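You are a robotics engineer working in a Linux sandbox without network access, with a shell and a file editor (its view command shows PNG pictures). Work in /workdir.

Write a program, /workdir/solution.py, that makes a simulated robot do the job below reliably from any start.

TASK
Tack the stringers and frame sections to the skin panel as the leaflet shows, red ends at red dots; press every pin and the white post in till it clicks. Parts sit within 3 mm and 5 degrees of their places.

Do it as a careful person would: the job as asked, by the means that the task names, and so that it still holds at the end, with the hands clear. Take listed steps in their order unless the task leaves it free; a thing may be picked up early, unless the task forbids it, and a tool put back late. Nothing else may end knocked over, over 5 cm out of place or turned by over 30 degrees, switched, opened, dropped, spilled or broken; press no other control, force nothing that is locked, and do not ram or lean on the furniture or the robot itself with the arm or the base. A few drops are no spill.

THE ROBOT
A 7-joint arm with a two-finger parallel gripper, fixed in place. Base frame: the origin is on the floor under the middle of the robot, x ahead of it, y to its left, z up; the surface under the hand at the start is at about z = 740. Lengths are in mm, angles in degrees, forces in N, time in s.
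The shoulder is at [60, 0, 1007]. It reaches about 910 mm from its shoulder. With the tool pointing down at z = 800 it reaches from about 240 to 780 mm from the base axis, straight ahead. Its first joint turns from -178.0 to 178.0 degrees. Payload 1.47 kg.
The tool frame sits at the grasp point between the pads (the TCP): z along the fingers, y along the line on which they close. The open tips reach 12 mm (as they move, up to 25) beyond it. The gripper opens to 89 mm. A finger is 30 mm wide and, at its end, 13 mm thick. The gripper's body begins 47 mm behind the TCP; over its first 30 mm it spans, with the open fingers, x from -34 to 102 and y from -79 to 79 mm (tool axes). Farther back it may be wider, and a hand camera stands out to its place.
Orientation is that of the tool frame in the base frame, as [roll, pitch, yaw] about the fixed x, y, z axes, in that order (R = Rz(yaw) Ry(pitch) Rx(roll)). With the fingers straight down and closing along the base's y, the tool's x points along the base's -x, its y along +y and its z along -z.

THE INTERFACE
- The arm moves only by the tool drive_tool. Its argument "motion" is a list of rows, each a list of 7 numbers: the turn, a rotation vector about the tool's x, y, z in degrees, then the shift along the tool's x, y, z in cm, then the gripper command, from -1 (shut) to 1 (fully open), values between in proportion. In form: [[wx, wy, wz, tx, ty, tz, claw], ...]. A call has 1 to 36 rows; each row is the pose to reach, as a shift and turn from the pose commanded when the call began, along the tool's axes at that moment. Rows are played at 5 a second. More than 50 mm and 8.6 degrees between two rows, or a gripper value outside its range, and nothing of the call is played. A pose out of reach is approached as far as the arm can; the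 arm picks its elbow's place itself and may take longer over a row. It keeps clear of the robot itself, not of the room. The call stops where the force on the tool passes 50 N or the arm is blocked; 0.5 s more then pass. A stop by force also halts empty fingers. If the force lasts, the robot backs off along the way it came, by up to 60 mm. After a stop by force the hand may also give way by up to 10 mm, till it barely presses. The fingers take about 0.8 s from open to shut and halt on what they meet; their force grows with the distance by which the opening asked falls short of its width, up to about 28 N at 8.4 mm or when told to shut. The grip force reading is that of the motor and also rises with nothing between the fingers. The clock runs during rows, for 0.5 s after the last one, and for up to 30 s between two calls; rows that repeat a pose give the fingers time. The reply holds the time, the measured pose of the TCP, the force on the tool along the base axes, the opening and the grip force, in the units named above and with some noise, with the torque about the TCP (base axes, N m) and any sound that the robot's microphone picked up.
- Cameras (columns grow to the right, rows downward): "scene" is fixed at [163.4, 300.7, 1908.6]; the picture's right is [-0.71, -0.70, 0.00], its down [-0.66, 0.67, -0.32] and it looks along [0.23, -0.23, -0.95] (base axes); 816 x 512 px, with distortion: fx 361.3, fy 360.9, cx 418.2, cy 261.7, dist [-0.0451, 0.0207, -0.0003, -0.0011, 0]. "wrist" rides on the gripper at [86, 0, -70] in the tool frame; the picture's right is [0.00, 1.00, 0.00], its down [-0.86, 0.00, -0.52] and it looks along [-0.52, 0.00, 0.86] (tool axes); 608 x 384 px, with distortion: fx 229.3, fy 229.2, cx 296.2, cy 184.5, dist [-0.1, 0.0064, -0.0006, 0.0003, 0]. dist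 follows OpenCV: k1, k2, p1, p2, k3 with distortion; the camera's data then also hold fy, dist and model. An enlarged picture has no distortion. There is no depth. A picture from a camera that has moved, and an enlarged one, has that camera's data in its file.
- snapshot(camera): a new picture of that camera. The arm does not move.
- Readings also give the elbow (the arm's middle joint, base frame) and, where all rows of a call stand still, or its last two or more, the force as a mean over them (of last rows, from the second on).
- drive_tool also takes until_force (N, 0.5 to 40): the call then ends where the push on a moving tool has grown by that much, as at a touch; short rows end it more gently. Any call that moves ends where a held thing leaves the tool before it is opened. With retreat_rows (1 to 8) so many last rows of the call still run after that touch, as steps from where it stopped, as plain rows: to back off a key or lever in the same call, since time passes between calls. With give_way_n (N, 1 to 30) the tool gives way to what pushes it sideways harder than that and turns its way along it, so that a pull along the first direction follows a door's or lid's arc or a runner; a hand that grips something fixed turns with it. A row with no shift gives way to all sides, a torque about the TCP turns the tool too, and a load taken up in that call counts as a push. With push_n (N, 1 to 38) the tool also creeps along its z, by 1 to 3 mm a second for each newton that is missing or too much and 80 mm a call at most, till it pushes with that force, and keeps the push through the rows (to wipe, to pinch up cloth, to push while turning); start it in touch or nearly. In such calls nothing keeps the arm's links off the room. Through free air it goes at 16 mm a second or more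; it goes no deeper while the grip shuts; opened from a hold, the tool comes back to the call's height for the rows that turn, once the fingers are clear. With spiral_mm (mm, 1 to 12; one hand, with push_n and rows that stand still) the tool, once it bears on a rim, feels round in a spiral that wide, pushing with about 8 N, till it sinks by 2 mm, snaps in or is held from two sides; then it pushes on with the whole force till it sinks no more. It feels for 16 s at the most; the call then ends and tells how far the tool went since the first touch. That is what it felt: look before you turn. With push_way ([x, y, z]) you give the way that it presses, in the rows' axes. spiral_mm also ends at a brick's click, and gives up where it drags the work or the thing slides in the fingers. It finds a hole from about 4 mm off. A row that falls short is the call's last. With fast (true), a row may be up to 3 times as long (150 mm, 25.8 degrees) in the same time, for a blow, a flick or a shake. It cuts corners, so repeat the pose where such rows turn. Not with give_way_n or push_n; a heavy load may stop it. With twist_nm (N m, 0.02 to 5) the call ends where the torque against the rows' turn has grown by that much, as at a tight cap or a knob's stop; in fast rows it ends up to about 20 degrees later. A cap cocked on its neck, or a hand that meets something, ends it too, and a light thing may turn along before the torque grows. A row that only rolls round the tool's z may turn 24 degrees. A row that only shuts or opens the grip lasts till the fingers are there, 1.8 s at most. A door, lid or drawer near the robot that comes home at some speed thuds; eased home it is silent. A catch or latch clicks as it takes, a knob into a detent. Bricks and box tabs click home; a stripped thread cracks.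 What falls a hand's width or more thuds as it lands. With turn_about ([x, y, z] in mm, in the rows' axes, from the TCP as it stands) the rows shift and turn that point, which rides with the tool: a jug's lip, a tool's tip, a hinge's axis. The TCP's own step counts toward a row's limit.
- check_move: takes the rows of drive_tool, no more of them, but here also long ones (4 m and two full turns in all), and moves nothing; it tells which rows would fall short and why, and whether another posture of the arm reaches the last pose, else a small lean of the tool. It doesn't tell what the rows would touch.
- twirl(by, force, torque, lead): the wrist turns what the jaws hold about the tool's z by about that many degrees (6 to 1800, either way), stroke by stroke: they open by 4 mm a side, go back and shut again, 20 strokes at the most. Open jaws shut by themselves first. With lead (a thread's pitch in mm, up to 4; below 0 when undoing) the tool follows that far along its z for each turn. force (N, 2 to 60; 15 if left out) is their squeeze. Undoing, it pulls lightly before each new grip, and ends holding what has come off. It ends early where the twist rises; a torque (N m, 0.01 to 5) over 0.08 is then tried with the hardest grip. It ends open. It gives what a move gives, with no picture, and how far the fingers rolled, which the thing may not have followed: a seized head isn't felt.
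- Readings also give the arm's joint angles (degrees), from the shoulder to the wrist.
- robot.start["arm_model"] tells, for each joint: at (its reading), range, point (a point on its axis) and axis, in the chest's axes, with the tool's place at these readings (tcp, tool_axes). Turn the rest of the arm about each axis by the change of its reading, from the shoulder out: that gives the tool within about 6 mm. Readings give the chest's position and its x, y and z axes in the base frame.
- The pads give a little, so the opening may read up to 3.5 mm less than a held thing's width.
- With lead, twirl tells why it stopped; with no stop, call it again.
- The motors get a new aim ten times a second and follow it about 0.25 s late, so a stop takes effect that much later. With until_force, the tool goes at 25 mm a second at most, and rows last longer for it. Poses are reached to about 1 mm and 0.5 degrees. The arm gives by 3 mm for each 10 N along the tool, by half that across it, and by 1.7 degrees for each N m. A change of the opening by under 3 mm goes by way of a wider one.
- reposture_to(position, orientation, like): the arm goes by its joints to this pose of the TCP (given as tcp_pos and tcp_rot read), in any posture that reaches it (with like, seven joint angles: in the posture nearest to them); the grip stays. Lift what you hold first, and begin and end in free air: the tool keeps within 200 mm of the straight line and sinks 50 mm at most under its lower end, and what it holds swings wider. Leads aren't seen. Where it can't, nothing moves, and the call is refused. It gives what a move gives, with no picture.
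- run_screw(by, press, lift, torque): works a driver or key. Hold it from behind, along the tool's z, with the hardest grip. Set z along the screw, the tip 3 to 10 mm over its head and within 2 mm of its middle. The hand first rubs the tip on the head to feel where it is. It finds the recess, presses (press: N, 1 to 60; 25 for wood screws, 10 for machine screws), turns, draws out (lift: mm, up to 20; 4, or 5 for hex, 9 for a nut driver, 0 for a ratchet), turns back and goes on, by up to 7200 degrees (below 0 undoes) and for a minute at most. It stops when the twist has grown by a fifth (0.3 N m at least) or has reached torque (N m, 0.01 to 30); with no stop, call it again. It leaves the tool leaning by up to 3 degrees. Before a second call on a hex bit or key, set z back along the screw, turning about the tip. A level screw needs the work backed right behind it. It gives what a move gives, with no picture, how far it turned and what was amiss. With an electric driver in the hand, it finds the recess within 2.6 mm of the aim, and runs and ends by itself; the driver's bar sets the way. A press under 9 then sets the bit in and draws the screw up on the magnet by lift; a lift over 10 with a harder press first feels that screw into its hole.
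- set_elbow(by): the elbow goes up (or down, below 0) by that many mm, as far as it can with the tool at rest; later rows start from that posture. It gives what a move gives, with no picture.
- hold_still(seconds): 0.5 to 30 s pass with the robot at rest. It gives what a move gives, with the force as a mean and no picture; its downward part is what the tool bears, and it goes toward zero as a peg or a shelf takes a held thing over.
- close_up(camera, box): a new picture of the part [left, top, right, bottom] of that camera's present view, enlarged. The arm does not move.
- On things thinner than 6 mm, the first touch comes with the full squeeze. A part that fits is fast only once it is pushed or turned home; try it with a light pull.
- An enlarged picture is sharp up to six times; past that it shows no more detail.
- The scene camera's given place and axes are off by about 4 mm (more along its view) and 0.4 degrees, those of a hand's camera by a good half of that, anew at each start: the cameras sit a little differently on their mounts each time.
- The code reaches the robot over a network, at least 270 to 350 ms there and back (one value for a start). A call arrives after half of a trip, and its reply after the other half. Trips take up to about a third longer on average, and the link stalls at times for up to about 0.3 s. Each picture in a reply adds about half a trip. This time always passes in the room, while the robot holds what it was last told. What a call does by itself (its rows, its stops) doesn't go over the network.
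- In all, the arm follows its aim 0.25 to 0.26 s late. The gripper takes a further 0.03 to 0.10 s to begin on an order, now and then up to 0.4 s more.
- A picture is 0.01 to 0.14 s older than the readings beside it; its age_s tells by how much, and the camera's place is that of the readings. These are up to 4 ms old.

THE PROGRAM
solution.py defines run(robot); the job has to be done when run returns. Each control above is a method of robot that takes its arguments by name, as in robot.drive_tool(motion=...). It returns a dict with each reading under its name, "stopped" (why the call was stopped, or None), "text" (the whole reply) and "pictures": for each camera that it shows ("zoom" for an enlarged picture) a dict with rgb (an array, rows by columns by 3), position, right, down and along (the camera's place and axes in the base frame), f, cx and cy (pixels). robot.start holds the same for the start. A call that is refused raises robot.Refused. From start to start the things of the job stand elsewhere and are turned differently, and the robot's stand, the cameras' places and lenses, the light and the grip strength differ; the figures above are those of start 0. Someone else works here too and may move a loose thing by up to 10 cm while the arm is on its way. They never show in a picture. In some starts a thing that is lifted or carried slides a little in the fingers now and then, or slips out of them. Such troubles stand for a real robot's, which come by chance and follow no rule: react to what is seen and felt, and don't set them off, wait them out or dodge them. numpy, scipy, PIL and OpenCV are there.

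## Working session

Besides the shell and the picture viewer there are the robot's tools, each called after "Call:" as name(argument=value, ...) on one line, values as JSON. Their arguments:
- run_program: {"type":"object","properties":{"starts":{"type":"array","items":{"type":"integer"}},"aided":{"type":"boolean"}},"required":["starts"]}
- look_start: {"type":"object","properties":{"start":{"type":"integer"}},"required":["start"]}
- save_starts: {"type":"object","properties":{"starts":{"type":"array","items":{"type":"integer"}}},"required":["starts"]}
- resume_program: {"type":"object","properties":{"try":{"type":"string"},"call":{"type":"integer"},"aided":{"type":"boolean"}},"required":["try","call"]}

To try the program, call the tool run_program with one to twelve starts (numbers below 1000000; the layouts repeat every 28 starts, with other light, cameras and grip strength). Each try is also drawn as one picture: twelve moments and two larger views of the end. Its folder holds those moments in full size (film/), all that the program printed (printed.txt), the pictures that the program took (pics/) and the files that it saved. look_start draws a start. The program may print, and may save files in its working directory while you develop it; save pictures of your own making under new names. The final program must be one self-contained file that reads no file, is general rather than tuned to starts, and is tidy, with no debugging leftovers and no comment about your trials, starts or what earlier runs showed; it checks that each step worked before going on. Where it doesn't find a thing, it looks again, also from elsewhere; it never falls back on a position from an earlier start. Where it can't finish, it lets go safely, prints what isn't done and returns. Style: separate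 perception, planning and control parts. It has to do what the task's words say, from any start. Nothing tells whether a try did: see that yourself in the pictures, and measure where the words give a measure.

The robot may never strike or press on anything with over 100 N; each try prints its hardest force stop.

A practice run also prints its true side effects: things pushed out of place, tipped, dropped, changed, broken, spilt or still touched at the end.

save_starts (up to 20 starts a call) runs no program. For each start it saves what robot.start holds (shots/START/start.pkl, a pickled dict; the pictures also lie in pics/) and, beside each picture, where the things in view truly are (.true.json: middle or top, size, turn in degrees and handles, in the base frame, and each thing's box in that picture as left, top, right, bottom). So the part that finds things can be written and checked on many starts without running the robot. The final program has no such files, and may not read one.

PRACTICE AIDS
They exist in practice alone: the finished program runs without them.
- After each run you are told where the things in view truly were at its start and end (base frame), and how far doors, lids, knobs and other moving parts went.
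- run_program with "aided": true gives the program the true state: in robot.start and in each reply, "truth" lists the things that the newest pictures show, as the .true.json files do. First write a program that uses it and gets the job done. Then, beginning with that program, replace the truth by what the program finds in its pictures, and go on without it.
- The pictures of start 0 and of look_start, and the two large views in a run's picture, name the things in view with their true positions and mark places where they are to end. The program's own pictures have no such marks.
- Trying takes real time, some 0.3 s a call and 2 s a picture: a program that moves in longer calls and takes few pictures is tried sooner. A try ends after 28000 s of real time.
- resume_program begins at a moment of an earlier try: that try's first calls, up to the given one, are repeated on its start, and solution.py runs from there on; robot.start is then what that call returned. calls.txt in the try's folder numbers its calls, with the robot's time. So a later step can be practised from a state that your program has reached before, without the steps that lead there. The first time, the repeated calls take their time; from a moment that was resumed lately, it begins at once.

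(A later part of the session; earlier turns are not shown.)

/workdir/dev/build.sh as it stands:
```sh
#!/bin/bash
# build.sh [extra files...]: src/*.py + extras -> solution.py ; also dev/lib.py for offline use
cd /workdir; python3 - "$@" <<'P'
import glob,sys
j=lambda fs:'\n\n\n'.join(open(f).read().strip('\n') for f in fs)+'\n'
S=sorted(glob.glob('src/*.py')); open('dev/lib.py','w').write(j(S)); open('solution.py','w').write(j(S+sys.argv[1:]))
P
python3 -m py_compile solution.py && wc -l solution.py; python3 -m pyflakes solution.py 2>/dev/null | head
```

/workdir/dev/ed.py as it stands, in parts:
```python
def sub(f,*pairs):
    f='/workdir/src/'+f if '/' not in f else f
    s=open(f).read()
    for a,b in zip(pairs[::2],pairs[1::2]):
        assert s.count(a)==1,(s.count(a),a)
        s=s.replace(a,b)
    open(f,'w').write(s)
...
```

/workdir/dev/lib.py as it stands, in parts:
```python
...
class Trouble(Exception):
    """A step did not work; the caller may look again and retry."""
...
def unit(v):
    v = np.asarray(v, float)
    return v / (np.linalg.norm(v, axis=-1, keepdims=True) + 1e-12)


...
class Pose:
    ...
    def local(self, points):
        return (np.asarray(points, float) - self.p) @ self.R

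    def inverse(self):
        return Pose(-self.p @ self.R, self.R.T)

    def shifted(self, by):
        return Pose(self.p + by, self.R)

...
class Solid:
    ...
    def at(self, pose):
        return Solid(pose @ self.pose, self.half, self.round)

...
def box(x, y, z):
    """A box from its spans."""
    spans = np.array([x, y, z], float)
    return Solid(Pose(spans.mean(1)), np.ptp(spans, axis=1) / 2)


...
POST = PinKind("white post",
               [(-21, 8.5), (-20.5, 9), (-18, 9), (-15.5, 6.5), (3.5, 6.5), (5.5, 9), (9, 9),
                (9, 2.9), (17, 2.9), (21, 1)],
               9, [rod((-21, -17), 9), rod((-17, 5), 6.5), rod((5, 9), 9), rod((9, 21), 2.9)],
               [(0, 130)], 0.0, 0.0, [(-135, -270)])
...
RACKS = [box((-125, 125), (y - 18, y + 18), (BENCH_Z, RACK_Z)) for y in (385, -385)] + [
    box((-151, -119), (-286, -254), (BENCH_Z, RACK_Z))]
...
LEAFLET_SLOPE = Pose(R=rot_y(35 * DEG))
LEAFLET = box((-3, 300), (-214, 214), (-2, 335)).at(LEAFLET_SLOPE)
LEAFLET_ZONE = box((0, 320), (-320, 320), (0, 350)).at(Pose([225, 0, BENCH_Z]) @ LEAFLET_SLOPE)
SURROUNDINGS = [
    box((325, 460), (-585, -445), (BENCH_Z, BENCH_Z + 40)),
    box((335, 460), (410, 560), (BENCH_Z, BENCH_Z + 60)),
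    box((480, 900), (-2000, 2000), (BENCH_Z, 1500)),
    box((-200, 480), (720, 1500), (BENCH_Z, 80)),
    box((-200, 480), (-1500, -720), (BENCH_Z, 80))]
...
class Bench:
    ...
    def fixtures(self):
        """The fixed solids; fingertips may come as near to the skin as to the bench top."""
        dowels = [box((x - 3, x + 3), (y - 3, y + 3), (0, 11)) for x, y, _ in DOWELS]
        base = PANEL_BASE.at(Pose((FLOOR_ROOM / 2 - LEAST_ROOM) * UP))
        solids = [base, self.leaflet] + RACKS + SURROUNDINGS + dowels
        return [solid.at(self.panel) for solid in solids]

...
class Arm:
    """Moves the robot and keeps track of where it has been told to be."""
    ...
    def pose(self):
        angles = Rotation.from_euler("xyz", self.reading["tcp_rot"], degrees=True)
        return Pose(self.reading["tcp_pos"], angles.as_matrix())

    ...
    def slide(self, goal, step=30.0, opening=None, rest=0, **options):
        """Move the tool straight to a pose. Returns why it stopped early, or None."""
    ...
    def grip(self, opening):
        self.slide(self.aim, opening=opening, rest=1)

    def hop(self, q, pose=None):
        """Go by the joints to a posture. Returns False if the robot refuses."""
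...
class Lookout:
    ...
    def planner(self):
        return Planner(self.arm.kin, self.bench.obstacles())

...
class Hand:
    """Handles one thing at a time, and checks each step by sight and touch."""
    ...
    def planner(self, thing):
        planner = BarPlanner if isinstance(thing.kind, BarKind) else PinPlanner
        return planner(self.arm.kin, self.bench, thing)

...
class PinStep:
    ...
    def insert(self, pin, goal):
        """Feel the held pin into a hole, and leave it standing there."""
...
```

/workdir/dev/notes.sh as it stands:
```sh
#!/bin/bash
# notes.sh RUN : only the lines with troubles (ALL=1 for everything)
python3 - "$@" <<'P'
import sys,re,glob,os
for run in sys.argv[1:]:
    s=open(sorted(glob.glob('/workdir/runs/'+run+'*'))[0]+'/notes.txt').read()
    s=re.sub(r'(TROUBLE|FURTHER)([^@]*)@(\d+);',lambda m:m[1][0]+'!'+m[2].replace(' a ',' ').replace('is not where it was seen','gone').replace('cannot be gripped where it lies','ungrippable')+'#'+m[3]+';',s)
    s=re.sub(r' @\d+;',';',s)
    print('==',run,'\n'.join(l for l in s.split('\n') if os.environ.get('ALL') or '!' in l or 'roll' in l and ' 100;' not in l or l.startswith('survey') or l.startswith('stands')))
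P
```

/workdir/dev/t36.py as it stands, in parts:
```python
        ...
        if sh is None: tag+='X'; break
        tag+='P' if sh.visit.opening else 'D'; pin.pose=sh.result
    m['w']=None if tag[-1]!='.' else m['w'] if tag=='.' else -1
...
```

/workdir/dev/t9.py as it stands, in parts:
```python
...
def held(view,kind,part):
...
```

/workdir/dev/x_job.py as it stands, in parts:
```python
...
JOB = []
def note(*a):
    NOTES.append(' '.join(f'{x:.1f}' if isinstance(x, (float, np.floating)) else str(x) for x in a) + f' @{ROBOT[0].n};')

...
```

```bash
cd /workdir && cat > /tmp/e4.py <<'P'
import sys; sys.path.insert(0,'dev')
from ed import *
sub('src/10_drawing.py','''LEAFLET_ZONE = box''','''EASEL = [solid.at(LEAFLET.pose.inverse()) for solid in (
    box((-3, 8), (-213, 213), (-2, 335)).at(LEAFLET_SLOPE),
    box((-3, 300), (-165, 165), (-2, 335)).at(LEAFLET_SLOPE),
    box((0, 203), (-212, 212), (0, 2)))]
LEAFLET_ZONE = box''')
sub('src/45_paths.py','''        solids = [base, self.leaflet] + RACKS + SURROUNDINGS + dowels
''','''        easel = ([LEAFLET_ZONE] if self.leaflet is LEAFLET_ZONE
                 else [solid.at(self.leaflet.pose) for solid in EASEL])
        solids = [base] + easel + RACKS + SURROUNDINGS + dowels
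''')
P
python3 /tmp/e4.py; cat > dev/x_chaos.py <<'P'
CHAOS = dict(pin=0.4, bar=0.3)
_lift = Hand.lift
def lift(s, *a):
    _lift(s, *a)
    if not hasattr(s, 'rng'): s.rng = np.random.default_rng(int(abs(s.bench.panel.p[1]) * 1e5) + SEED)
    s.doom = s.rng.random() < CHAOS['bar' if isinstance(s.held.kind, BarKind) else 'pin'] and getattr(s, 'dooms', {}).get(s.held.kind, 0) < (1 if isinstance(s.held.kind, BarKind) or s.held.kind is POST else 3)
Hand.lift = lift
_travel = Arm.travel
def travel(s, planner, pose, q):
    h = JOB[0].hand
    if h.held is None or not getattr(h, 'doom', False): return _travel(s, planner, pose, q)
    h.doom = False; h.dooms = getattr(h, 'dooms', {}); h.dooms[h.held.kind] = h.dooms.get(h.held.kind, 0) + 1
    path = planner.path(s.joints, q)
    if not path: return False
    path = [s.joints] + path; t = h.rng.uniform(0.05, 0.97) * (len(path) - 1); k = int(t)
    mid = path[k] + (t - k) * (path[k + 1] - path[k])
    for x in path[1:k + 1] + [mid]: s.hop(x)
    note('\nCHAOS', h.held.kind.name[:5], *h.bench.panel.local(s.pose.p).round().astype(int))
    way = unit((pose.p - s.pose.p) * [1, 1, 0]) * min(40, np.linalg.norm((pose.p - s.pose.p)[:2]))
    s.slide(s.aim.shifted(way), 14, s.gap + 22); s.grip(s.opening); s.grip(0)
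    raise Trouble('chaos')
Arm.travel = travel
SEED = 0
P
dev/build.sh dev/x_log.py dev/x_job.py dev/x_chaos.py; ls -la /tmp/mc*; sed -i "s/tag+='P' if sh.visit.opening else 'D'/tag+='P' if sh.visit.opening else 'D' if sh.on_top else 'R'/" dev/t36.py; cp dev/lib.py /tmp/lib_mc.py; (python3 dev/t36.py /tmp/mcA.pkl > /tmp/mcA.out 2>&1; python3 dev/t36.py /tmp/mcB.pkl > /tmp/mcB.out 2>&1) > /dev/null 2>&1 &
```

```text
3001 solution.py
-rw-r--r-- 1 agent agent  30263 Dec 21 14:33 /tmp/mc.json
-rw-r--r-- 1 agent agent      0 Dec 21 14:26 /tmp/mc.out
-rw-r--r-- 1 agent agent 377569 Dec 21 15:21 /tmp/mc0.pkl
-rw-r--r-- 1 agent agent 377683 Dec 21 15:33 /tmp/mc0.pkl2
-rw-r--r-- 1 agent agent 379691 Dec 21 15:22 /tmp/mc2.pkl
-rw-r--r-- 1 agent agent 379827 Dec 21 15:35 /tmp/mc2.pkl2
-rw-r--r-- 1 agent agent 377683 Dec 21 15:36 /tmp/mcA.pkl
-rw-r--r-- 1 agent agent 377695 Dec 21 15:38 /tmp/mcA.pkl2
-rw-r--r-- 1 agent agent 379827 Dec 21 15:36 /tmp/mcB.pkl
-rw-r--r-- 1 agent agent 379839 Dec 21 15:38 /tmp/mcB.pkl2
```

Call:
run_program(starts=[8,13,28,30,33,35,37,39], aided=true)

```text
start 8: the program ran to its end; ended at 2343 s after 1401 calls; force stops 0; side effects: none; picture: runs/049_start8/film.png
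truly, at the start (base frame, mm): stringer middle [486.0, 131.0, 751.0], turned 0.0 degrees; frame section middle [511.0, -344.0, 760.0], turned -90.0 degrees; stringer middle [486.0, 196.0, 751.0], turned 0.0 degrees; frame section middle [511.0, -416.0, 760.0], turned -90.0 degrees; gold tack pin middle [315.0, 289.0, 746.0], turned 140.0 degrees; gold tack pin middle [290.0, 247.0, 746.0], turned 28.0 degrees; gold tack pin middle [401.0, 329.0, 746.0], turned -49.0 degrees; gold tack pin middle [632.0, 274.0, 746.0], turned -64.0 degrees; gold tack pin middle [367.0, 358.0, 746.0], turned -90.0 degrees; gold tack pin middle [332.0, 341.0, 746.0], turned 52.0 degrees; black tack pin middle [682.0, -504.0, 746.0], turned -19.0 degrees; black tack pin middle [733.0, -411.0, 746.0], turned 149.0 degrees; black tack pin middle [306.0, -511.0, 746.0], turned 130.0 degrees; black tack pin middle [379.0, -607.0, 746.0], turned 162.0 degrees; black tack pin middle [345.0, -460.0, 746.0], turned -110.0 degrees; black tack pin middle [487.0, -591.0, 746.0], turned 94.0 degrees
truly, at the end (base frame, mm): stringer middle [531.0, -108.0, 773.0], turned -90.0 degrees; frame section middle [477.0, -34.0, 782.0], turned -90.0 degrees; stringer middle [430.0, -108.0, 773.0], turned -90.0 degrees; frame section middle [476.0, -164.0, 782.0], turned -90.0 degrees; gold tack pin middle [426.0, 12.0, 775.0], turned -145.0 degrees; gold tack pin middle [526.0, -228.0, 775.0], turned 109.0 degrees; gold tack pin middle [426.0, -228.0, 775.0], turned -173.0 degrees; gold tack pin middle [426.0, -108.0, 775.0], turned 105.0 degrees; gold tack pin middle [526.0, 12.0, 775.0], turned -164.0 degrees; gold tack pin middle [526.0, -108.0, 775.0], turned 128.0 degrees; black tack pin middle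 [388.0, -43.0, 775.0], turned 166.0 degrees; black tack pin middle [564.0, -173.0, 775.0], turned -135.0 degrees; black tack pin middle [476.0, -43.0, 775.0], turned -162.0 degrees; black tack pin middle [388.0, -173.0, 775.0], turned -171.0 degrees; black tack pin middle [564.0, -44.0, 775.0], turned -136.0 degrees; black tack pin middle [476.0, -173.0, 775.0], turned 124.0 degrees
All parts are set.
troubles 14
wall 2139 cpu 87 refused 0

start 13: the program ran to its end; ended at 2653 s after 1585 calls; force stops 0; side effects: none; picture: runs/049_start13/film.png
truly, at the start (base frame, mm): stringer middle [451.0, 308.0, 751.0], turned 0.0 degrees; frame section middle [476.0, -167.0, 760.0], turned -90.0 degrees; stringer middle [451.0, 373.0, 751.0], turned 0.0 degrees; frame section middle [476.0, -239.0, 760.0], turned -90.0 degrees; gold tack pin middle [359.0, 512.0, 746.0], turned 114.0 degrees; gold tack pin middle [251.0, 425.0, 746.0], turned 63.0 degrees; gold tack pin middle [283.0, 490.0, 746.0], turned 12.0 degrees; gold tack pin middle [734.0, 398.0, 746.0], turned -61.0 degrees; gold tack pin middle [662.0, 416.0, 746.0], turned -100.0 degrees; gold tack pin middle [542.0, 545.0, 746.0], turned -85.0 degrees; black tack pin middle [320.0, -420.0, 746.0], turned 149.0 degrees; black tack pin middle [641.0, -411.0, 746.0], turned 25.0 degrees; black tack pin middle [698.0, -290.0, 746.0], turned 145.0 degrees; black tack pin middle [394.0, -386.0, 746.0], turned 135.0 degrees; black tack pin middle [459.0, -394.0, 746.0], turned 50.0 degrees; black tack pin middle [641.0, -346.0, 746.0], turned -113.0 degrees
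truly, at the end (base frame, mm): stringer middle [395.0, 68.0, 773.0], turned -90.0 degrees; frame section middle [441.0, 142.0, 782.0], turned -90.0 degrees; stringer middle [495.0, 69.0, 773.0], turned -90.0 degrees; frame section middle [441.0, 12.0, 782.0], turned -90.0 degrees; gold tack pin middle [391.0, 69.0, 775.0], turned 9.0 degrees; gold tack pin middle [391.0, 189.0, 775.0], turned 26.0 degrees; gold tack pin middle [491.0, -51.0, 775.0], turned 87.0 degrees; gold tack pin middle [391.0, -51.0, 775.0], turned 55.0 degrees; gold tack pin middle [491.0, 189.0, 775.0], turned 72.0 degrees; gold tack pin middle [491.0, 69.0, 775.0], turned 68.0 degrees; black tack pin middle [441.0, 134.0, 775.0], turned -161.0 degrees; black tack pin middle [353.0, 4.0, 775.0], turned 17.0 degrees; black tack pin middle [441.0, 4.0, 775.0], turned -84.0 degrees; black tack pin middle [529.0, 134.0, 775.0], turned 75.0 degrees; black tack pin middle [529.0, 3.0, 775.0], turned -135.0 degrees; black tack pin middle [353.0, 134.0, 775.0], turned -163.0 degrees
All parts are set.
troubles 12
wall 2354 cpu 88 refused 0

start 28: the program ran to its end; ended at 2542 s after 1504 calls; force stops 0; side effects: none; picture: runs/049_start28/film.png
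truly, at the start (base frame, mm): stringer middle [451.0, 167.0, 751.0], turned 0.0 degrees; frame section middle [476.0, -309.0, 760.0], turned -90.0 degrees; stringer middle [449.0, 230.0, 751.0], turned 1.0 degrees; frame section middle [476.0, -381.0, 760.0], turned -90.0 degrees; gold tack pin middle [277.0, 263.0, 746.0], turned 118.0 degrees; gold tack pin middle [353.0, 345.0, 746.0], turned 118.0 degrees; gold tack pin middle [303.0, 376.0, 746.0], turned 17.0 degrees; gold tack pin middle [393.0, 411.0, 746.0], turned 22.0 degrees; gold tack pin middle [574.0, 378.0, 746.0], turned -160.0 degrees; gold tack pin middle [262.0, 351.0, 746.0], turned -132.0 degrees; black tack pin middle [375.0, -495.0, 746.0], turned 63.0 degrees; black tack pin middle [281.0, -264.0, 746.0], turned -137.0 degrees; black tack pin middle [692.0, -465.0, 746.0], turned 128.0 degrees; black tack pin middle [666.0, -324.0, 746.0], turned 35.0 degrees; black tack pin middle [666.0, -530.0, 746.0], turned 47.0 degrees; black tack pin middle [408.0, -593.0, 746.0], turned 164.0 degrees
truly, at the end (base frame, mm): stringer middle [495.0, -73.0, 773.0], turned -90.0 degrees; frame section middle [441.0, 1.0, 782.0], turned -90.0 degrees; stringer middle [395.0, -73.0, 773.0], turned -90.0 degrees; frame section middle [441.0, -129.0, 782.0], turned -90.0 degrees; gold tack pin middle [391.0, -73.0, 775.0], turned 129.0 degrees; gold tack pin middle [391.0, -193.0, 775.0], turned 96.0 degrees; gold tack pin middle [391.0, 47.0, 775.0], turned 6.0 degrees; gold tack pin middle [491.0, 47.0, 775.0], turned 72.0 degrees; gold tack pin middle [491.0, -193.0, 775.0], turned -45.0 degrees; gold tack pin middle [491.0, -73.0, 775.0], turned -104.0 degrees; black tack pin middle [529.0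, -138.0, 775.0], turned -165.0 degrees; black tack pin middle [441.0, -8.0, 775.0], turned -155.0 degrees; black tack pin middle [441.0, -138.0, 775.0], turned 35.0 degrees; black tack pin middle [353.0, -8.0, 775.0], turned -134.0 degrees; black tack pin middle [522.0, -158.0, 769.0], turned 5.0 degrees; black tack pin middle [529.0, -8.0, 775.0], turned -162.0 degrees
Stopped: a black pin could not be set
Not done: 1 x black pin, 1 x white post
troubles 20
wall 2355 cpu 150 refused 3

start 30: the program ran to its end; ended at 804 s after 513 calls; force stops 0; side effects: skin gold5 on the floor; picture: runs/049_start30/film.png
truly, at the start (base frame, mm): stringer middle [592.0, 167.0, 751.0], turned 0.0 degrees; frame section middle [617.0, -309.0, 760.0], turned -90.0 degrees; stringer middle [592.0, 232.0, 751.0], turned 0.0 degrees; frame section middle [617.0, -381.0, 760.0], turned -90.0 degrees; gold tack pin middle [810.0, 330.0, 746.0], turned 8.0 degrees; gold tack pin middle [410.0, 294.0, 746.0], turned 83.0 degrees; gold tack pin middle [433.0, 386.0, 746.0], turned -163.0 degrees; gold tack pin middle [403.0, 100.0, 746.0], turned 167.0 degrees; gold tack pin middle [533.0, 393.0, 746.0], turned -92.0 degrees; gold tack pin middle [736.0, 108.0, 746.0], turned 82.0 degrees; black tack pin middle [724.0, -542.0, 746.0], turned 123.0 degrees; black tack pin middle [420.0, -398.0, 746.0], turned -1.0 degrees; black tack pin middle [504.0, -355.0, 746.0], turned 83.0 degrees; black tack pin middle [401.0, -313.0, 746.0], turned 170.0 degrees; black tack pin middle [498.0, -288.0, 746.0], turned -87.0 degrees; black tack pin middle [528.0, -503.0, 746.0], turned 20.0 degrees
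truly, at the end (base frame, mm): stringer middle [637.0, -72.0, 773.0], turned -90.0 degrees; frame section middle [617.0, -309.0, 760.0], turned -90.0 degrees; stringer middle [537.0, -73.0, 773.0], turned -90.0 degrees; frame section middle [617.0, -381.0, 760.0], turned -90.0 degrees; gold tack pin middle [532.0, -73.0, 775.0], turned 95.0 degrees; gold tack pin middle [532.0, 47.0, 775.0], turned 62.0 degrees; gold tack pin middle [632.0, 47.0, 775.0], turned 70.0 degrees; gold tack pin middle [632.0, -73.0, 775.0], turned 109.0 degrees; gold tack pin middle [632.0, -193.0, 775.0], turned 110.0 degrees; gold tack pin middle [294.0, 5.0, 6.0], turned -137.0 degrees; black tack pin middle [724.0, -542.0, 746.0], turned 123.0 degrees; black tack pin middle [420.0, -398.0, 746.0], turned -1.0 degrees; black tack pin middle [504.0, -355.0, 746.0], turned 83.0 degrees; black tack pin middle [401.0, -313.0, 746.0], turned 170.0 degrees; black tack pin middle [498.0, -288.0, 746.0], turned -87.0 degrees; black tack pin middle [528.0, -503.0, 746.0], turned 20.0 degrees
Stopped: a gold pin could not be set
Not done: 1 x gold pin, 2 x frame section, 6 x black pin, 1 x white post
troubles 1
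wall 760 cpu 33 refused 0

start 33: the program ran to its end; ended at 2436 s after 1424 calls; force stops 0; side effects: none; picture: runs/049_start33/film.png
truly, at the start (base frame, mm): stringer middle [486.0, 343.0, 751.0], turned 0.0 degrees; frame section middle [511.0, -132.0, 760.0], turned -90.0 degrees; stringer middle [486.0, 408.0, 751.0], turned 0.0 degrees; frame section middle [511.0, -204.0, 760.0], turned -90.0 degrees; gold tack pin middle [338.0, 531.0, 746.0], turned -130.0 degrees; gold tack pin middle [300.0, 199.0, 746.0], turned -28.0 degrees; gold tack pin middle [307.0, 424.0, 746.0], turned -33.0 degrees; gold tack pin middle [389.0, 608.0, 746.0], turned -79.0 degrees; gold tack pin middle [569.0, 535.0, 746.0], turned 134.0 degrees; gold tack pin middle [446.0, 600.0, 746.0], turned 121.0 degrees; black tack pin middle [464.0, -357.0, 746.0], turned -52.0 degrees; black tack pin middle [288.0, -46.0, 746.0], turned -173.0 degrees; black tack pin middle [572.0, -327.0, 746.0], turned 48.0 degrees; black tack pin middle [706.0, -303.0, 746.0], turned 145.0 degrees; black tack pin middle [651.0, -168.0, 746.0], turned 94.0 degrees; black tack pin middle [695.0, -231.0, 746.0], turned -99.0 degrees
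truly, at the end (base frame, mm): stringer middle [531.0, 104.0, 773.0], turned -90.0 degrees; frame section middle [476.0, 178.0, 782.0], turned -90.0 degrees; stringer middle [431.0, 104.0, 773.0], turned -90.0 degrees; frame section middle [477.0, 47.0, 782.0], turned -90.0 degrees; gold tack pin middle [526.0, 224.0, 775.0], turned 87.0 degrees; gold tack pin middle [426.0, -16.0, 775.0], turned 127.0 degrees; gold tack pin middle [526.0, -16.0, 775.0], turned 38.0 degrees; gold tack pin middle [526.0, 104.0, 775.0], turned 46.0 degrees; gold tack pin middle [426.0, 224.0, 775.0], turned 25.0 degrees; gold tack pin middle [426.0, 104.0, 775.0], turned 43.0 degrees; black tack pin middle [564.0, 169.0, 775.0], turned -149.0 degrees; black tack pin middle [388.0, 39.0, 775.0], turned 66.0 degrees; black tack pin middle [476.0, 169.0, 775.0], turned 151.0 degrees; black tack pin middle [564.0, 39.0, 775.0], turned 164.0 degrees; black tack pin middle [388.0, 169.0, 775.0], turned -117.0 degrees; black tack pin middle [476.0, 39.0, 775.0], turned -155.0 degrees
Stopped: a white post could not be set
Not done: 1 x white post
troubles 20
wall 2203 cpu 76 refused 0

start 35: the program ran to its end; ended at 2474 s after 1524 calls; force stops 0; side effects: none; picture: runs/049_start35/film.png
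truly, at the start (base frame, mm): stringer middle [486.0, 273.0, 751.0], turned 0.0 degrees; frame section middle [511.0, -203.0, 760.0], turned -90.0 degrees; stringer middle [473.0, 342.0, 751.0], turned 0.0 degrees; frame section middle [511.0, -275.0, 760.0], turned -90.0 degrees; gold tack pin middle [328.0, 155.0, 756.0], turned -63.0 degrees; gold tack pin middle [366.0, 515.0, 746.0], turned -88.0 degrees; gold tack pin middle [720.0, 354.0, 746.0], turned -79.0 degrees; gold tack pin middle [308.0, 482.0, 746.0], turned -127.0 degrees; gold tack pin middle [662.0, 414.0, 746.0], turned 47.0 degrees; gold tack pin middle [546.0, 557.0, 746.0], turned -103.0 degrees; black tack pin middle [485.0, -443.0, 746.0], turned 19.0 degrees; black tack pin middle [651.0, -130.0, 746.0], turned 163.0 degrees; black tack pin middle [316.0, -211.0, 746.0], turned 156.0 degrees; black tack pin middle [461.0, -480.0, 746.0], turned 147.0 degrees; black tack pin middle [673.0, -154.0, 746.0], turned -159.0 degrees; black tack pin middle [295.0, -336.0, 746.0], turned -47.0 degrees
truly, at the end (base frame, mm): stringer middle [531.0, 33.0, 773.0], turned -90.0 degrees; frame section middle [477.0, 107.0, 782.0], turned -90.0 degrees; stringer middle [431.0, 33.0, 773.0], turned -90.0 degrees; frame section middle [476.0, -23.0, 782.0], turned -90.0 degrees; gold tack pin middle [426.0, 33.0, 775.0], turned -75.0 degrees; gold tack pin middle [526.0, 33.0, 775.0], turned 72.0 degrees; gold tack pin middle [526.0, -87.0, 775.0], turned 113.0 degrees; gold tack pin middle [526.0, 153.0, 775.0], turned 68.0 degrees; gold tack pin middle [426.0, -87.0, 775.0], turned 75.0 degrees; gold tack pin middle [426.0, 153.0, 775.0], turned 84.0 degrees; black tack pin middle [564.0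, -32.0, 775.0], turned 45.0 degrees; black tack pin middle [388.0, 98.0, 775.0], turned -13.0 degrees; black tack pin middle [407.0, -3.0, 769.0], turned 87.0 degrees; black tack pin middle [476.0, 98.0, 775.0], turned -55.0 degrees; black tack pin middle [476.0, -32.0, 775.0], turned -143.0 degrees; black tack pin middle [564.0, 98.0, 775.0], turned -148.0 degrees
Stopped: a black pin could not be set
Not done: 1 x black pin, 1 x white post
troubles 25
wall 2328 cpu 134 refused 0

start 37: the program ran to its end; ended at 1998 s after 1148 calls; force stops 0; side effects: none; picture: runs/049_start37/film.png
truly, at the start (base frame, mm): stringer middle [463.0, 93.0, 751.0], turned 0.0 degrees; frame section middle [476.0, -380.0, 760.0], turned -90.0 degrees; stringer middle [451.0, 161.0, 751.0], turned 0.0 degrees; frame section middle [476.0, -452.0, 760.0], turned -90.0 degrees; gold tack pin middle [351.0, 334.0, 746.0], turned 85.0 degrees; gold tack pin middle [429.0, 369.0, 746.0], turned -64.0 degrees; gold tack pin middle [705.0, 327.0, 746.0], turned -143.0 degrees; gold tack pin middle [674.0, 284.0, 746.0], turned -120.0 degrees; gold tack pin middle [287.0, 43.0, 746.0], turned -7.0 degrees; gold tack pin middle [694.0, 253.0, 746.0], turned -15.0 degrees; black tack pin middle [656.0, -430.0, 746.0], turned 149.0 degrees; black tack pin middle [280.0, -542.0, 746.0], turned 147.0 degrees; black tack pin middle [283.0, -463.0, 746.0], turned 82.0 degrees; black tack pin middle [627.0, -330.0, 746.0], turned -71.0 degrees; black tack pin middle [578.0, -560.0, 746.0], turned -100.0 degrees; black tack pin middle [397.0, -595.0, 746.0], turned -49.0 degrees
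truly, at the end (base frame, mm): stringer middle [495.0, -144.0, 773.0], turned -90.0 degrees; frame section middle [441.0, -70.0, 782.0], turned -90.0 degrees; stringer middle [395.0, -144.0, 773.0], turned -90.0 degrees; frame section middle [441.0, -200.0, 782.0], turned -90.0 degrees; gold tack pin middle [391.0, -144.0, 775.0], turned 138.0 degrees; gold tack pin middle [491.0, -264.0, 775.0], turned -25.0 degrees; gold tack pin middle [391.0, -24.0, 775.0], turned 130.0 degrees; gold tack pin middle [491.0, -24.0, 775.0], turned 136.0 degrees; gold tack pin middle [391.0, -264.0, 775.0], turned 135.0 degrees; gold tack pin middle [491.0, -144.0, 775.0], turned 92.0 degrees; black tack pin middle [441.0, -209.0, 775.0], turned -141.0 degrees; black tack pin middle [353.0, -209.0, 775.0], turned 35.0 degrees; black tack pin middle [529.0, -79.0, 775.0], turned -149.0 degrees; black tack pin middle [441.0, -79.0, 775.0], turned -159.0 degrees; black tack pin middle [529.0, -209.0, 775.0], turned -165.0 degrees; black tack pin middle [353.0, -79.0, 775.0], turned -115.0 degrees
All parts are set.
troubles 11
wall 1785 cpu 82 refused 0

start 39: the program ran to its end; ended at 2030 s after 1200 calls; force stops 0; side effects: none; picture: runs/049_start39/film.png
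truly, at the start (base frame, mm): stringer middle [486.0, 273.0, 751.0], turned 0.0 degrees; frame section middle [511.0, -203.0, 760.0], turned -90.0 degrees; stringer middle [486.0, 338.0, 751.0], turned 0.0 degrees; frame section middle [511.0, -275.0, 760.0], turned -90.0 degrees; gold tack pin middle [285.0, 278.0, 746.0], turned 137.0 degrees; gold tack pin middle [314.0, 437.0, 746.0], turned -68.0 degrees; gold tack pin middle [302.0, 207.0, 746.0], turned 1.0 degrees; gold tack pin middle [428.0, 491.0, 746.0], turned 132.0 degrees; gold tack pin middle [328.0, 388.0, 746.0], turned 64.0 degrees; gold tack pin middle [725.0, 384.0, 746.0], turned 92.0 degrees; black tack pin middle [368.0, -452.0, 746.0], turned -7.0 degrees; black tack pin middle [700.0, -211.0, 746.0], turned 152.0 degrees; black tack pin middle [325.0, -299.0, 746.0], turned 58.0 degrees; black tack pin middle [333.0, -402.0, 746.0], turned 88.0 degrees; black tack pin middle [733.0, -253.0, 746.0], turned -90.0 degrees; black tack pin middle [541.0, -440.0, 746.0], turned 110.0 degrees
truly, at the end (base frame, mm): stringer middle [531.0, 33.0, 773.0], turned -90.0 degrees; frame section middle [476.0, 107.0, 782.0], turned -90.0 degrees; stringer middle [430.0, 33.0, 773.0], turned -90.0 degrees; frame section middle [477.0, -23.0, 782.0], turned -90.0 degrees; gold tack pin middle [526.0, 33.0, 775.0], turned 16.0 degrees; gold tack pin middle [426.0, 33.0, 775.0], turned 115.0 degrees; gold tack pin middle [526.0, -87.0, 775.0], turned -81.0 degrees; gold tack pin middle [426.0, -87.0, 775.0], turned 159.0 degrees; gold tack pin middle [426.0, 153.0, 775.0], turned 67.0 degrees; black tack pin middle [564.0, -32.0, 775.0], turned -172.0 degrees; black tack pin middle [476.0, -32.0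, 775.0], turned 65.0 degrees; black tack pin middle [388.0, 98.0, 775.0], turned 137.0 degrees; black tack pin middle [559.0, 84.0, 771.0], turned -142.0 degrees; black tack pin middle [564.0, 98.0, 775.0], turned -136.0 degrees; white cable post middle [332.0, -179.0, 749.0], turned 62.0 degrees
Stopped: a black pin could not be set
Not done: 1 x black pin, 1 x white post
troubles 14
wall 1921 cpu 143 refused 0
```

```bash
cd /workdir; ls; ls dev; wc -l src/*; cat /tmp/mcA.out /tmp/mcB.out 2>/dev/null | tail -40
```

```text
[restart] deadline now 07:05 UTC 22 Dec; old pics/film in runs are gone
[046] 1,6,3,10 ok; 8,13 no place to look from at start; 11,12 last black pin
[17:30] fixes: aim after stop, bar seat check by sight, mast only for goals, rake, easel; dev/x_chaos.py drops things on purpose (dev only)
__pycache__
dev
pics
runs
shots
solution.py
src
start0
b1.py
b2.py
ba0.py
base0.py
build.sh
cal0.npy
calls.py
drops.py
ed.py
err.py
hand.py
ik1.py
k2.py
kin0.py
lib.py
m1.py
notes.sh
res.py
sheet.py
show.py
sol_020.py
t1.py
t10.py
t11.py
t12.py
t2.py
t20.py
t21.py
t22.py
t23.py
t24.py
t25.py
t26.py
t27.py
t3.py
t30.py
t31.py
t32.py
t33.py
t34.py
t35.py
t36.py
t4.py
t5.py
t6.py
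t7.py
t8.py
t9.py
util.py
x_chaos.py
x_drop.py
x_e1.py
x_e2.py
x_e3.py
x_e4.py
x_e5.py
x_job.py
x_log.py
x_note.py
x_p.py
x_res.py
x_short.py
x_survey.py
x_tip.py
   178 src/00_head.py
   195 src/10_drawing.py
   137 src/20_view.py
    63 src/25_panel.py
   169 src/30_study.py
   114 src/32_bars.py
    69 src/33_toppled.py
   264 src/34_pins.py
   176 src/40_kinematics.py
   187 src/45_paths.py
   302 src/50_grasps.py
   135 src/55_righting.py
   123 src/57_shoving.py
   122 src/60_arm.py
   171 src/70_lookout.py
   380 src/75_hands.py
    86 src/80_job.py
  2871 total
gP. gP. gP. bX bX bX bX wDDP wX wX 18.03647232055664
gX gP. gP. gP. bX bX bX bDPP bX bX wX wX wX 17.299200773239136
```

```bash
cd /workdir; dev/notes.sh 049_start28 049_start35 049_start39 2>&1 | cut -c1-260 | head -150
```

```text
== 049_start28 survey s2 g6 f2 b6 w1; 
CHAOS strin 23 220 73; T! chaos #93; F! stringer has left the fingers #95; 
survey s1 g6 f2 b7 w1; 
strin 44 277 -14 roll 134.9 pitch -0.0 112; tip; grip 20.8; 
strin 159 272 -10 roll -72.8 pitch 0.0 112; rock; 
CHAOS gold  -29 115 131; T! chaos #277; F! gold pin has left the fingers #278; 
CHAOS gold  86 327 64; T! chaos #367; F! gold pin has left the fingers #369; 
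CHAOS gold  37 99 117; T! chaos #396; F! gold pin has left the fingers #397; 
gold  60 260 -16 88 D 0.0 2.1 26; grip 13.5; m 0.3 -4.7 43 88; T! gold pin has moved in the fingers #467; 
gold  58 261 -16 88 D 0.0 2.0 26; grip 13.6; T! gold pin has left the fingers #499; 
gold  -118 495 -16 87 D 0.3 1.0 26; grip 14.2; m 0.6 -7.2 43 70; T! gold pin has moved in the fingers #612; 
CHAOS frame 37 -274 71; T! chaos #803; F! frame section has left the fingers #805; 
frame 37 -266 0 roll -78.7 pitch -0.1 92; rock; 
CHAOS black 85 -98 107; T! chaos #1063; F! black pin has left the fingers #1064; 
black 84 -81 3 50 X; shove True 0 14.9 -92.5; T! black pin was not gripped #1084; 
CHAOS black -31 -301 48; T! chaos #1111; F! black pin has left the fingers #1113; 
black -22 -335 -16 83 D 0.3 2.2 26; grip 14.1; m 0.4 -2.5 46 59; in 14.0 3.5 0.3; m -0.6 0.4 46 51; in 9.4 3.5 -1.5; m -0.3 -4.6 43 56; T! black pin has moved in the fingers #1154; 
black 251 -393 -16 77 S 1.8 0.5 62; grip 0.1; T! black pin was not gripped #1220; 
CHAOS black 24 -290 54; T! chaos #1249; F! black pin has left the fingers #1251; 
black 81 -83 6 58 X; T! black pin ungrippable #1300; 
black 81 -83 6 61 X; T! black pin ungrippable #1312; 
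survey s0 g0 f0 b2 w1; T! black pin gone #1354; 
survey s0 g0 f0 b1 w1; 
black 81 -84 6 53 X; T! black pin ungrippable #1396; 
survey s0 g0 f0 b2 w1; 
black 82 -83 6 52 X; T! black pin ungrippable #1440; 
survey s0 g0 f0 b1 w1; 
black 81 -84 6 57 X; shove True 0 17.1 -34.3; 0.0 3.6; 0.0 -0.4 -0.6 1.1; T! black pin gone #1497;
== 049_start35 survey s2 g7 f2 b6 w1; 
gold  68 524 -16 80 D 0.2 0.6 26; T! gold pin gone #180; 
CHAOS gold  212 269 63; T! chaos #209; F! gold pin has left the fingers #211; 
CHAOS gold  159 331 51; T! chaos #272; F! gold pin has left the fingers #274; 
CHAOS gold  -49 201 81; T! chaos #325; F! gold pin has left the fingers #327; 
gold  -40 283 -16 88 D 0.3 1.1 26; grip 14.0; m 0.1 -1.2 44 86; in 6.0 3.5 2.0; m 0.1 -0.4 41 34; press 0.3 snap; T! gold pin gone #399; 
CHAOS frame 19 -27 117; T! chaos #562; F! frame section has left the fingers #563; 
frame 21 -45 4 roll 0.2 pitch 0.1 97; salvage -0.0 0.8 0.1; grip 9.8; 
CHAOS black -56 -57 136; T! chaos #700; F! black pin has left the fingers #701; 
survey s0 g0 f0 b4 w1; 
CHAOS black 16 -420 59; T! chaos #760; F! black pin has left the fingers #762; 
CHAOS black 7 37 102; T! chaos #813; F! black pin has left the fingers #814; T! black pin gone #823; T! black pin gone #832; 
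black 1 -282 -16 79 D 0.3 1.2 26; grip 13.5; m 0.2 -0.8 42 83; in 5.3 3.5 0.8; m 0.3 -2.1 40 29; press -0.5 snap; T! black pin gone #903; 
black 21 -256 -16 79 D 0.3 1.2 26; grip 14.0; m 0.3 -1.2 47 88; in 5.9 3.5 0.3; m 0.3 -2.5 38 38; press -0.4 snap; T! black pin gone #973; T! black pin gone #985; 
black 197 -187 -16 68 X; T! black pin ungrippable #997; 
black -20 260 -16 75 D 0.3 1.3 26; grip 13.8; m 0.6 -0.8 38 65; in 5.8 3.5 1.7; m 0.7 -2.1 30 27; press -0.4 snap; T! black pin gone #1071; 
survey s0 g0 f0 b0 w1; 
survey s0 g0 f0 b1 w1; T! black pin gone #1203; T! black pin gone #1218; 
survey s0 g0 f0 b0 w1; 
survey s0 g0 f0 b1 w1; T! black pin gone #1290; T! black pin gone #1302; 
survey s0 g0 f0 b1 w1; T! black pin gone #1346; 
survey s0 g0 f0 b1 w1; T! black pin gone #1391; T! black pin gone #1403; 
survey s0 g0 f0 b1 w1; T! black pin gone #1442; 
survey s0 g0 f0 b1 w1; 
survey s0 g0 f0 b1 w1; T! black pin gone #1517;
== 049_start39 survey s2 g6 f2 b6 w1; 
CHAOS gold  -46 266 78; T! chaos #118; F! gold pin has left the fingers #120; 
CHAOS gold  -32 183 97; T! chaos #208; F! gold pin has left the fingers #209; 
CHAOS gold  -37 416 61; T! chaos #273; F! gold pin has left the fingers #275; 
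CHAOS black -31 -280 71; T! chaos #571; F! black pin has left the fingers #573; 
CHAOS black 107 32 94; T! chaos #604; F! black pin has left the fingers #605; 
CHAOS black -101 -325 60; T! chaos #631; F! black pin has left the fingers #633; 
black 0 -281 -16 75 D 0.0 1.6 26; grip 13.5; m 0.3 -1.0 49 79; in 5.7 3.5 -0.5; m 0.6 -2.4 45 37; press -0.8 snap; T! black pin gone #941; 
black 86 48 10 56 X; shove True 0 7.3 -40.4; T! black pin was not gripped #961; 
black 83 51 8 50 X; T! black pin ungrippable #973; 
survey s0 g0 f0 b1 w1; 
black 83 52 9 65 X; T! black pin ungrippable #1054; 
survey s0 g0 f0 b2 w1; 
black 84 51 8 51 X; T! black pin ungrippable #1097; T! black pin gone #1106; 
survey s0 g0 f0 b1 w1; T! black pin gone #1148; 
survey s0 g0 f0 b1 w1; 
black 83 51 7 60 X; T! black pin ungrippable #1193;
```

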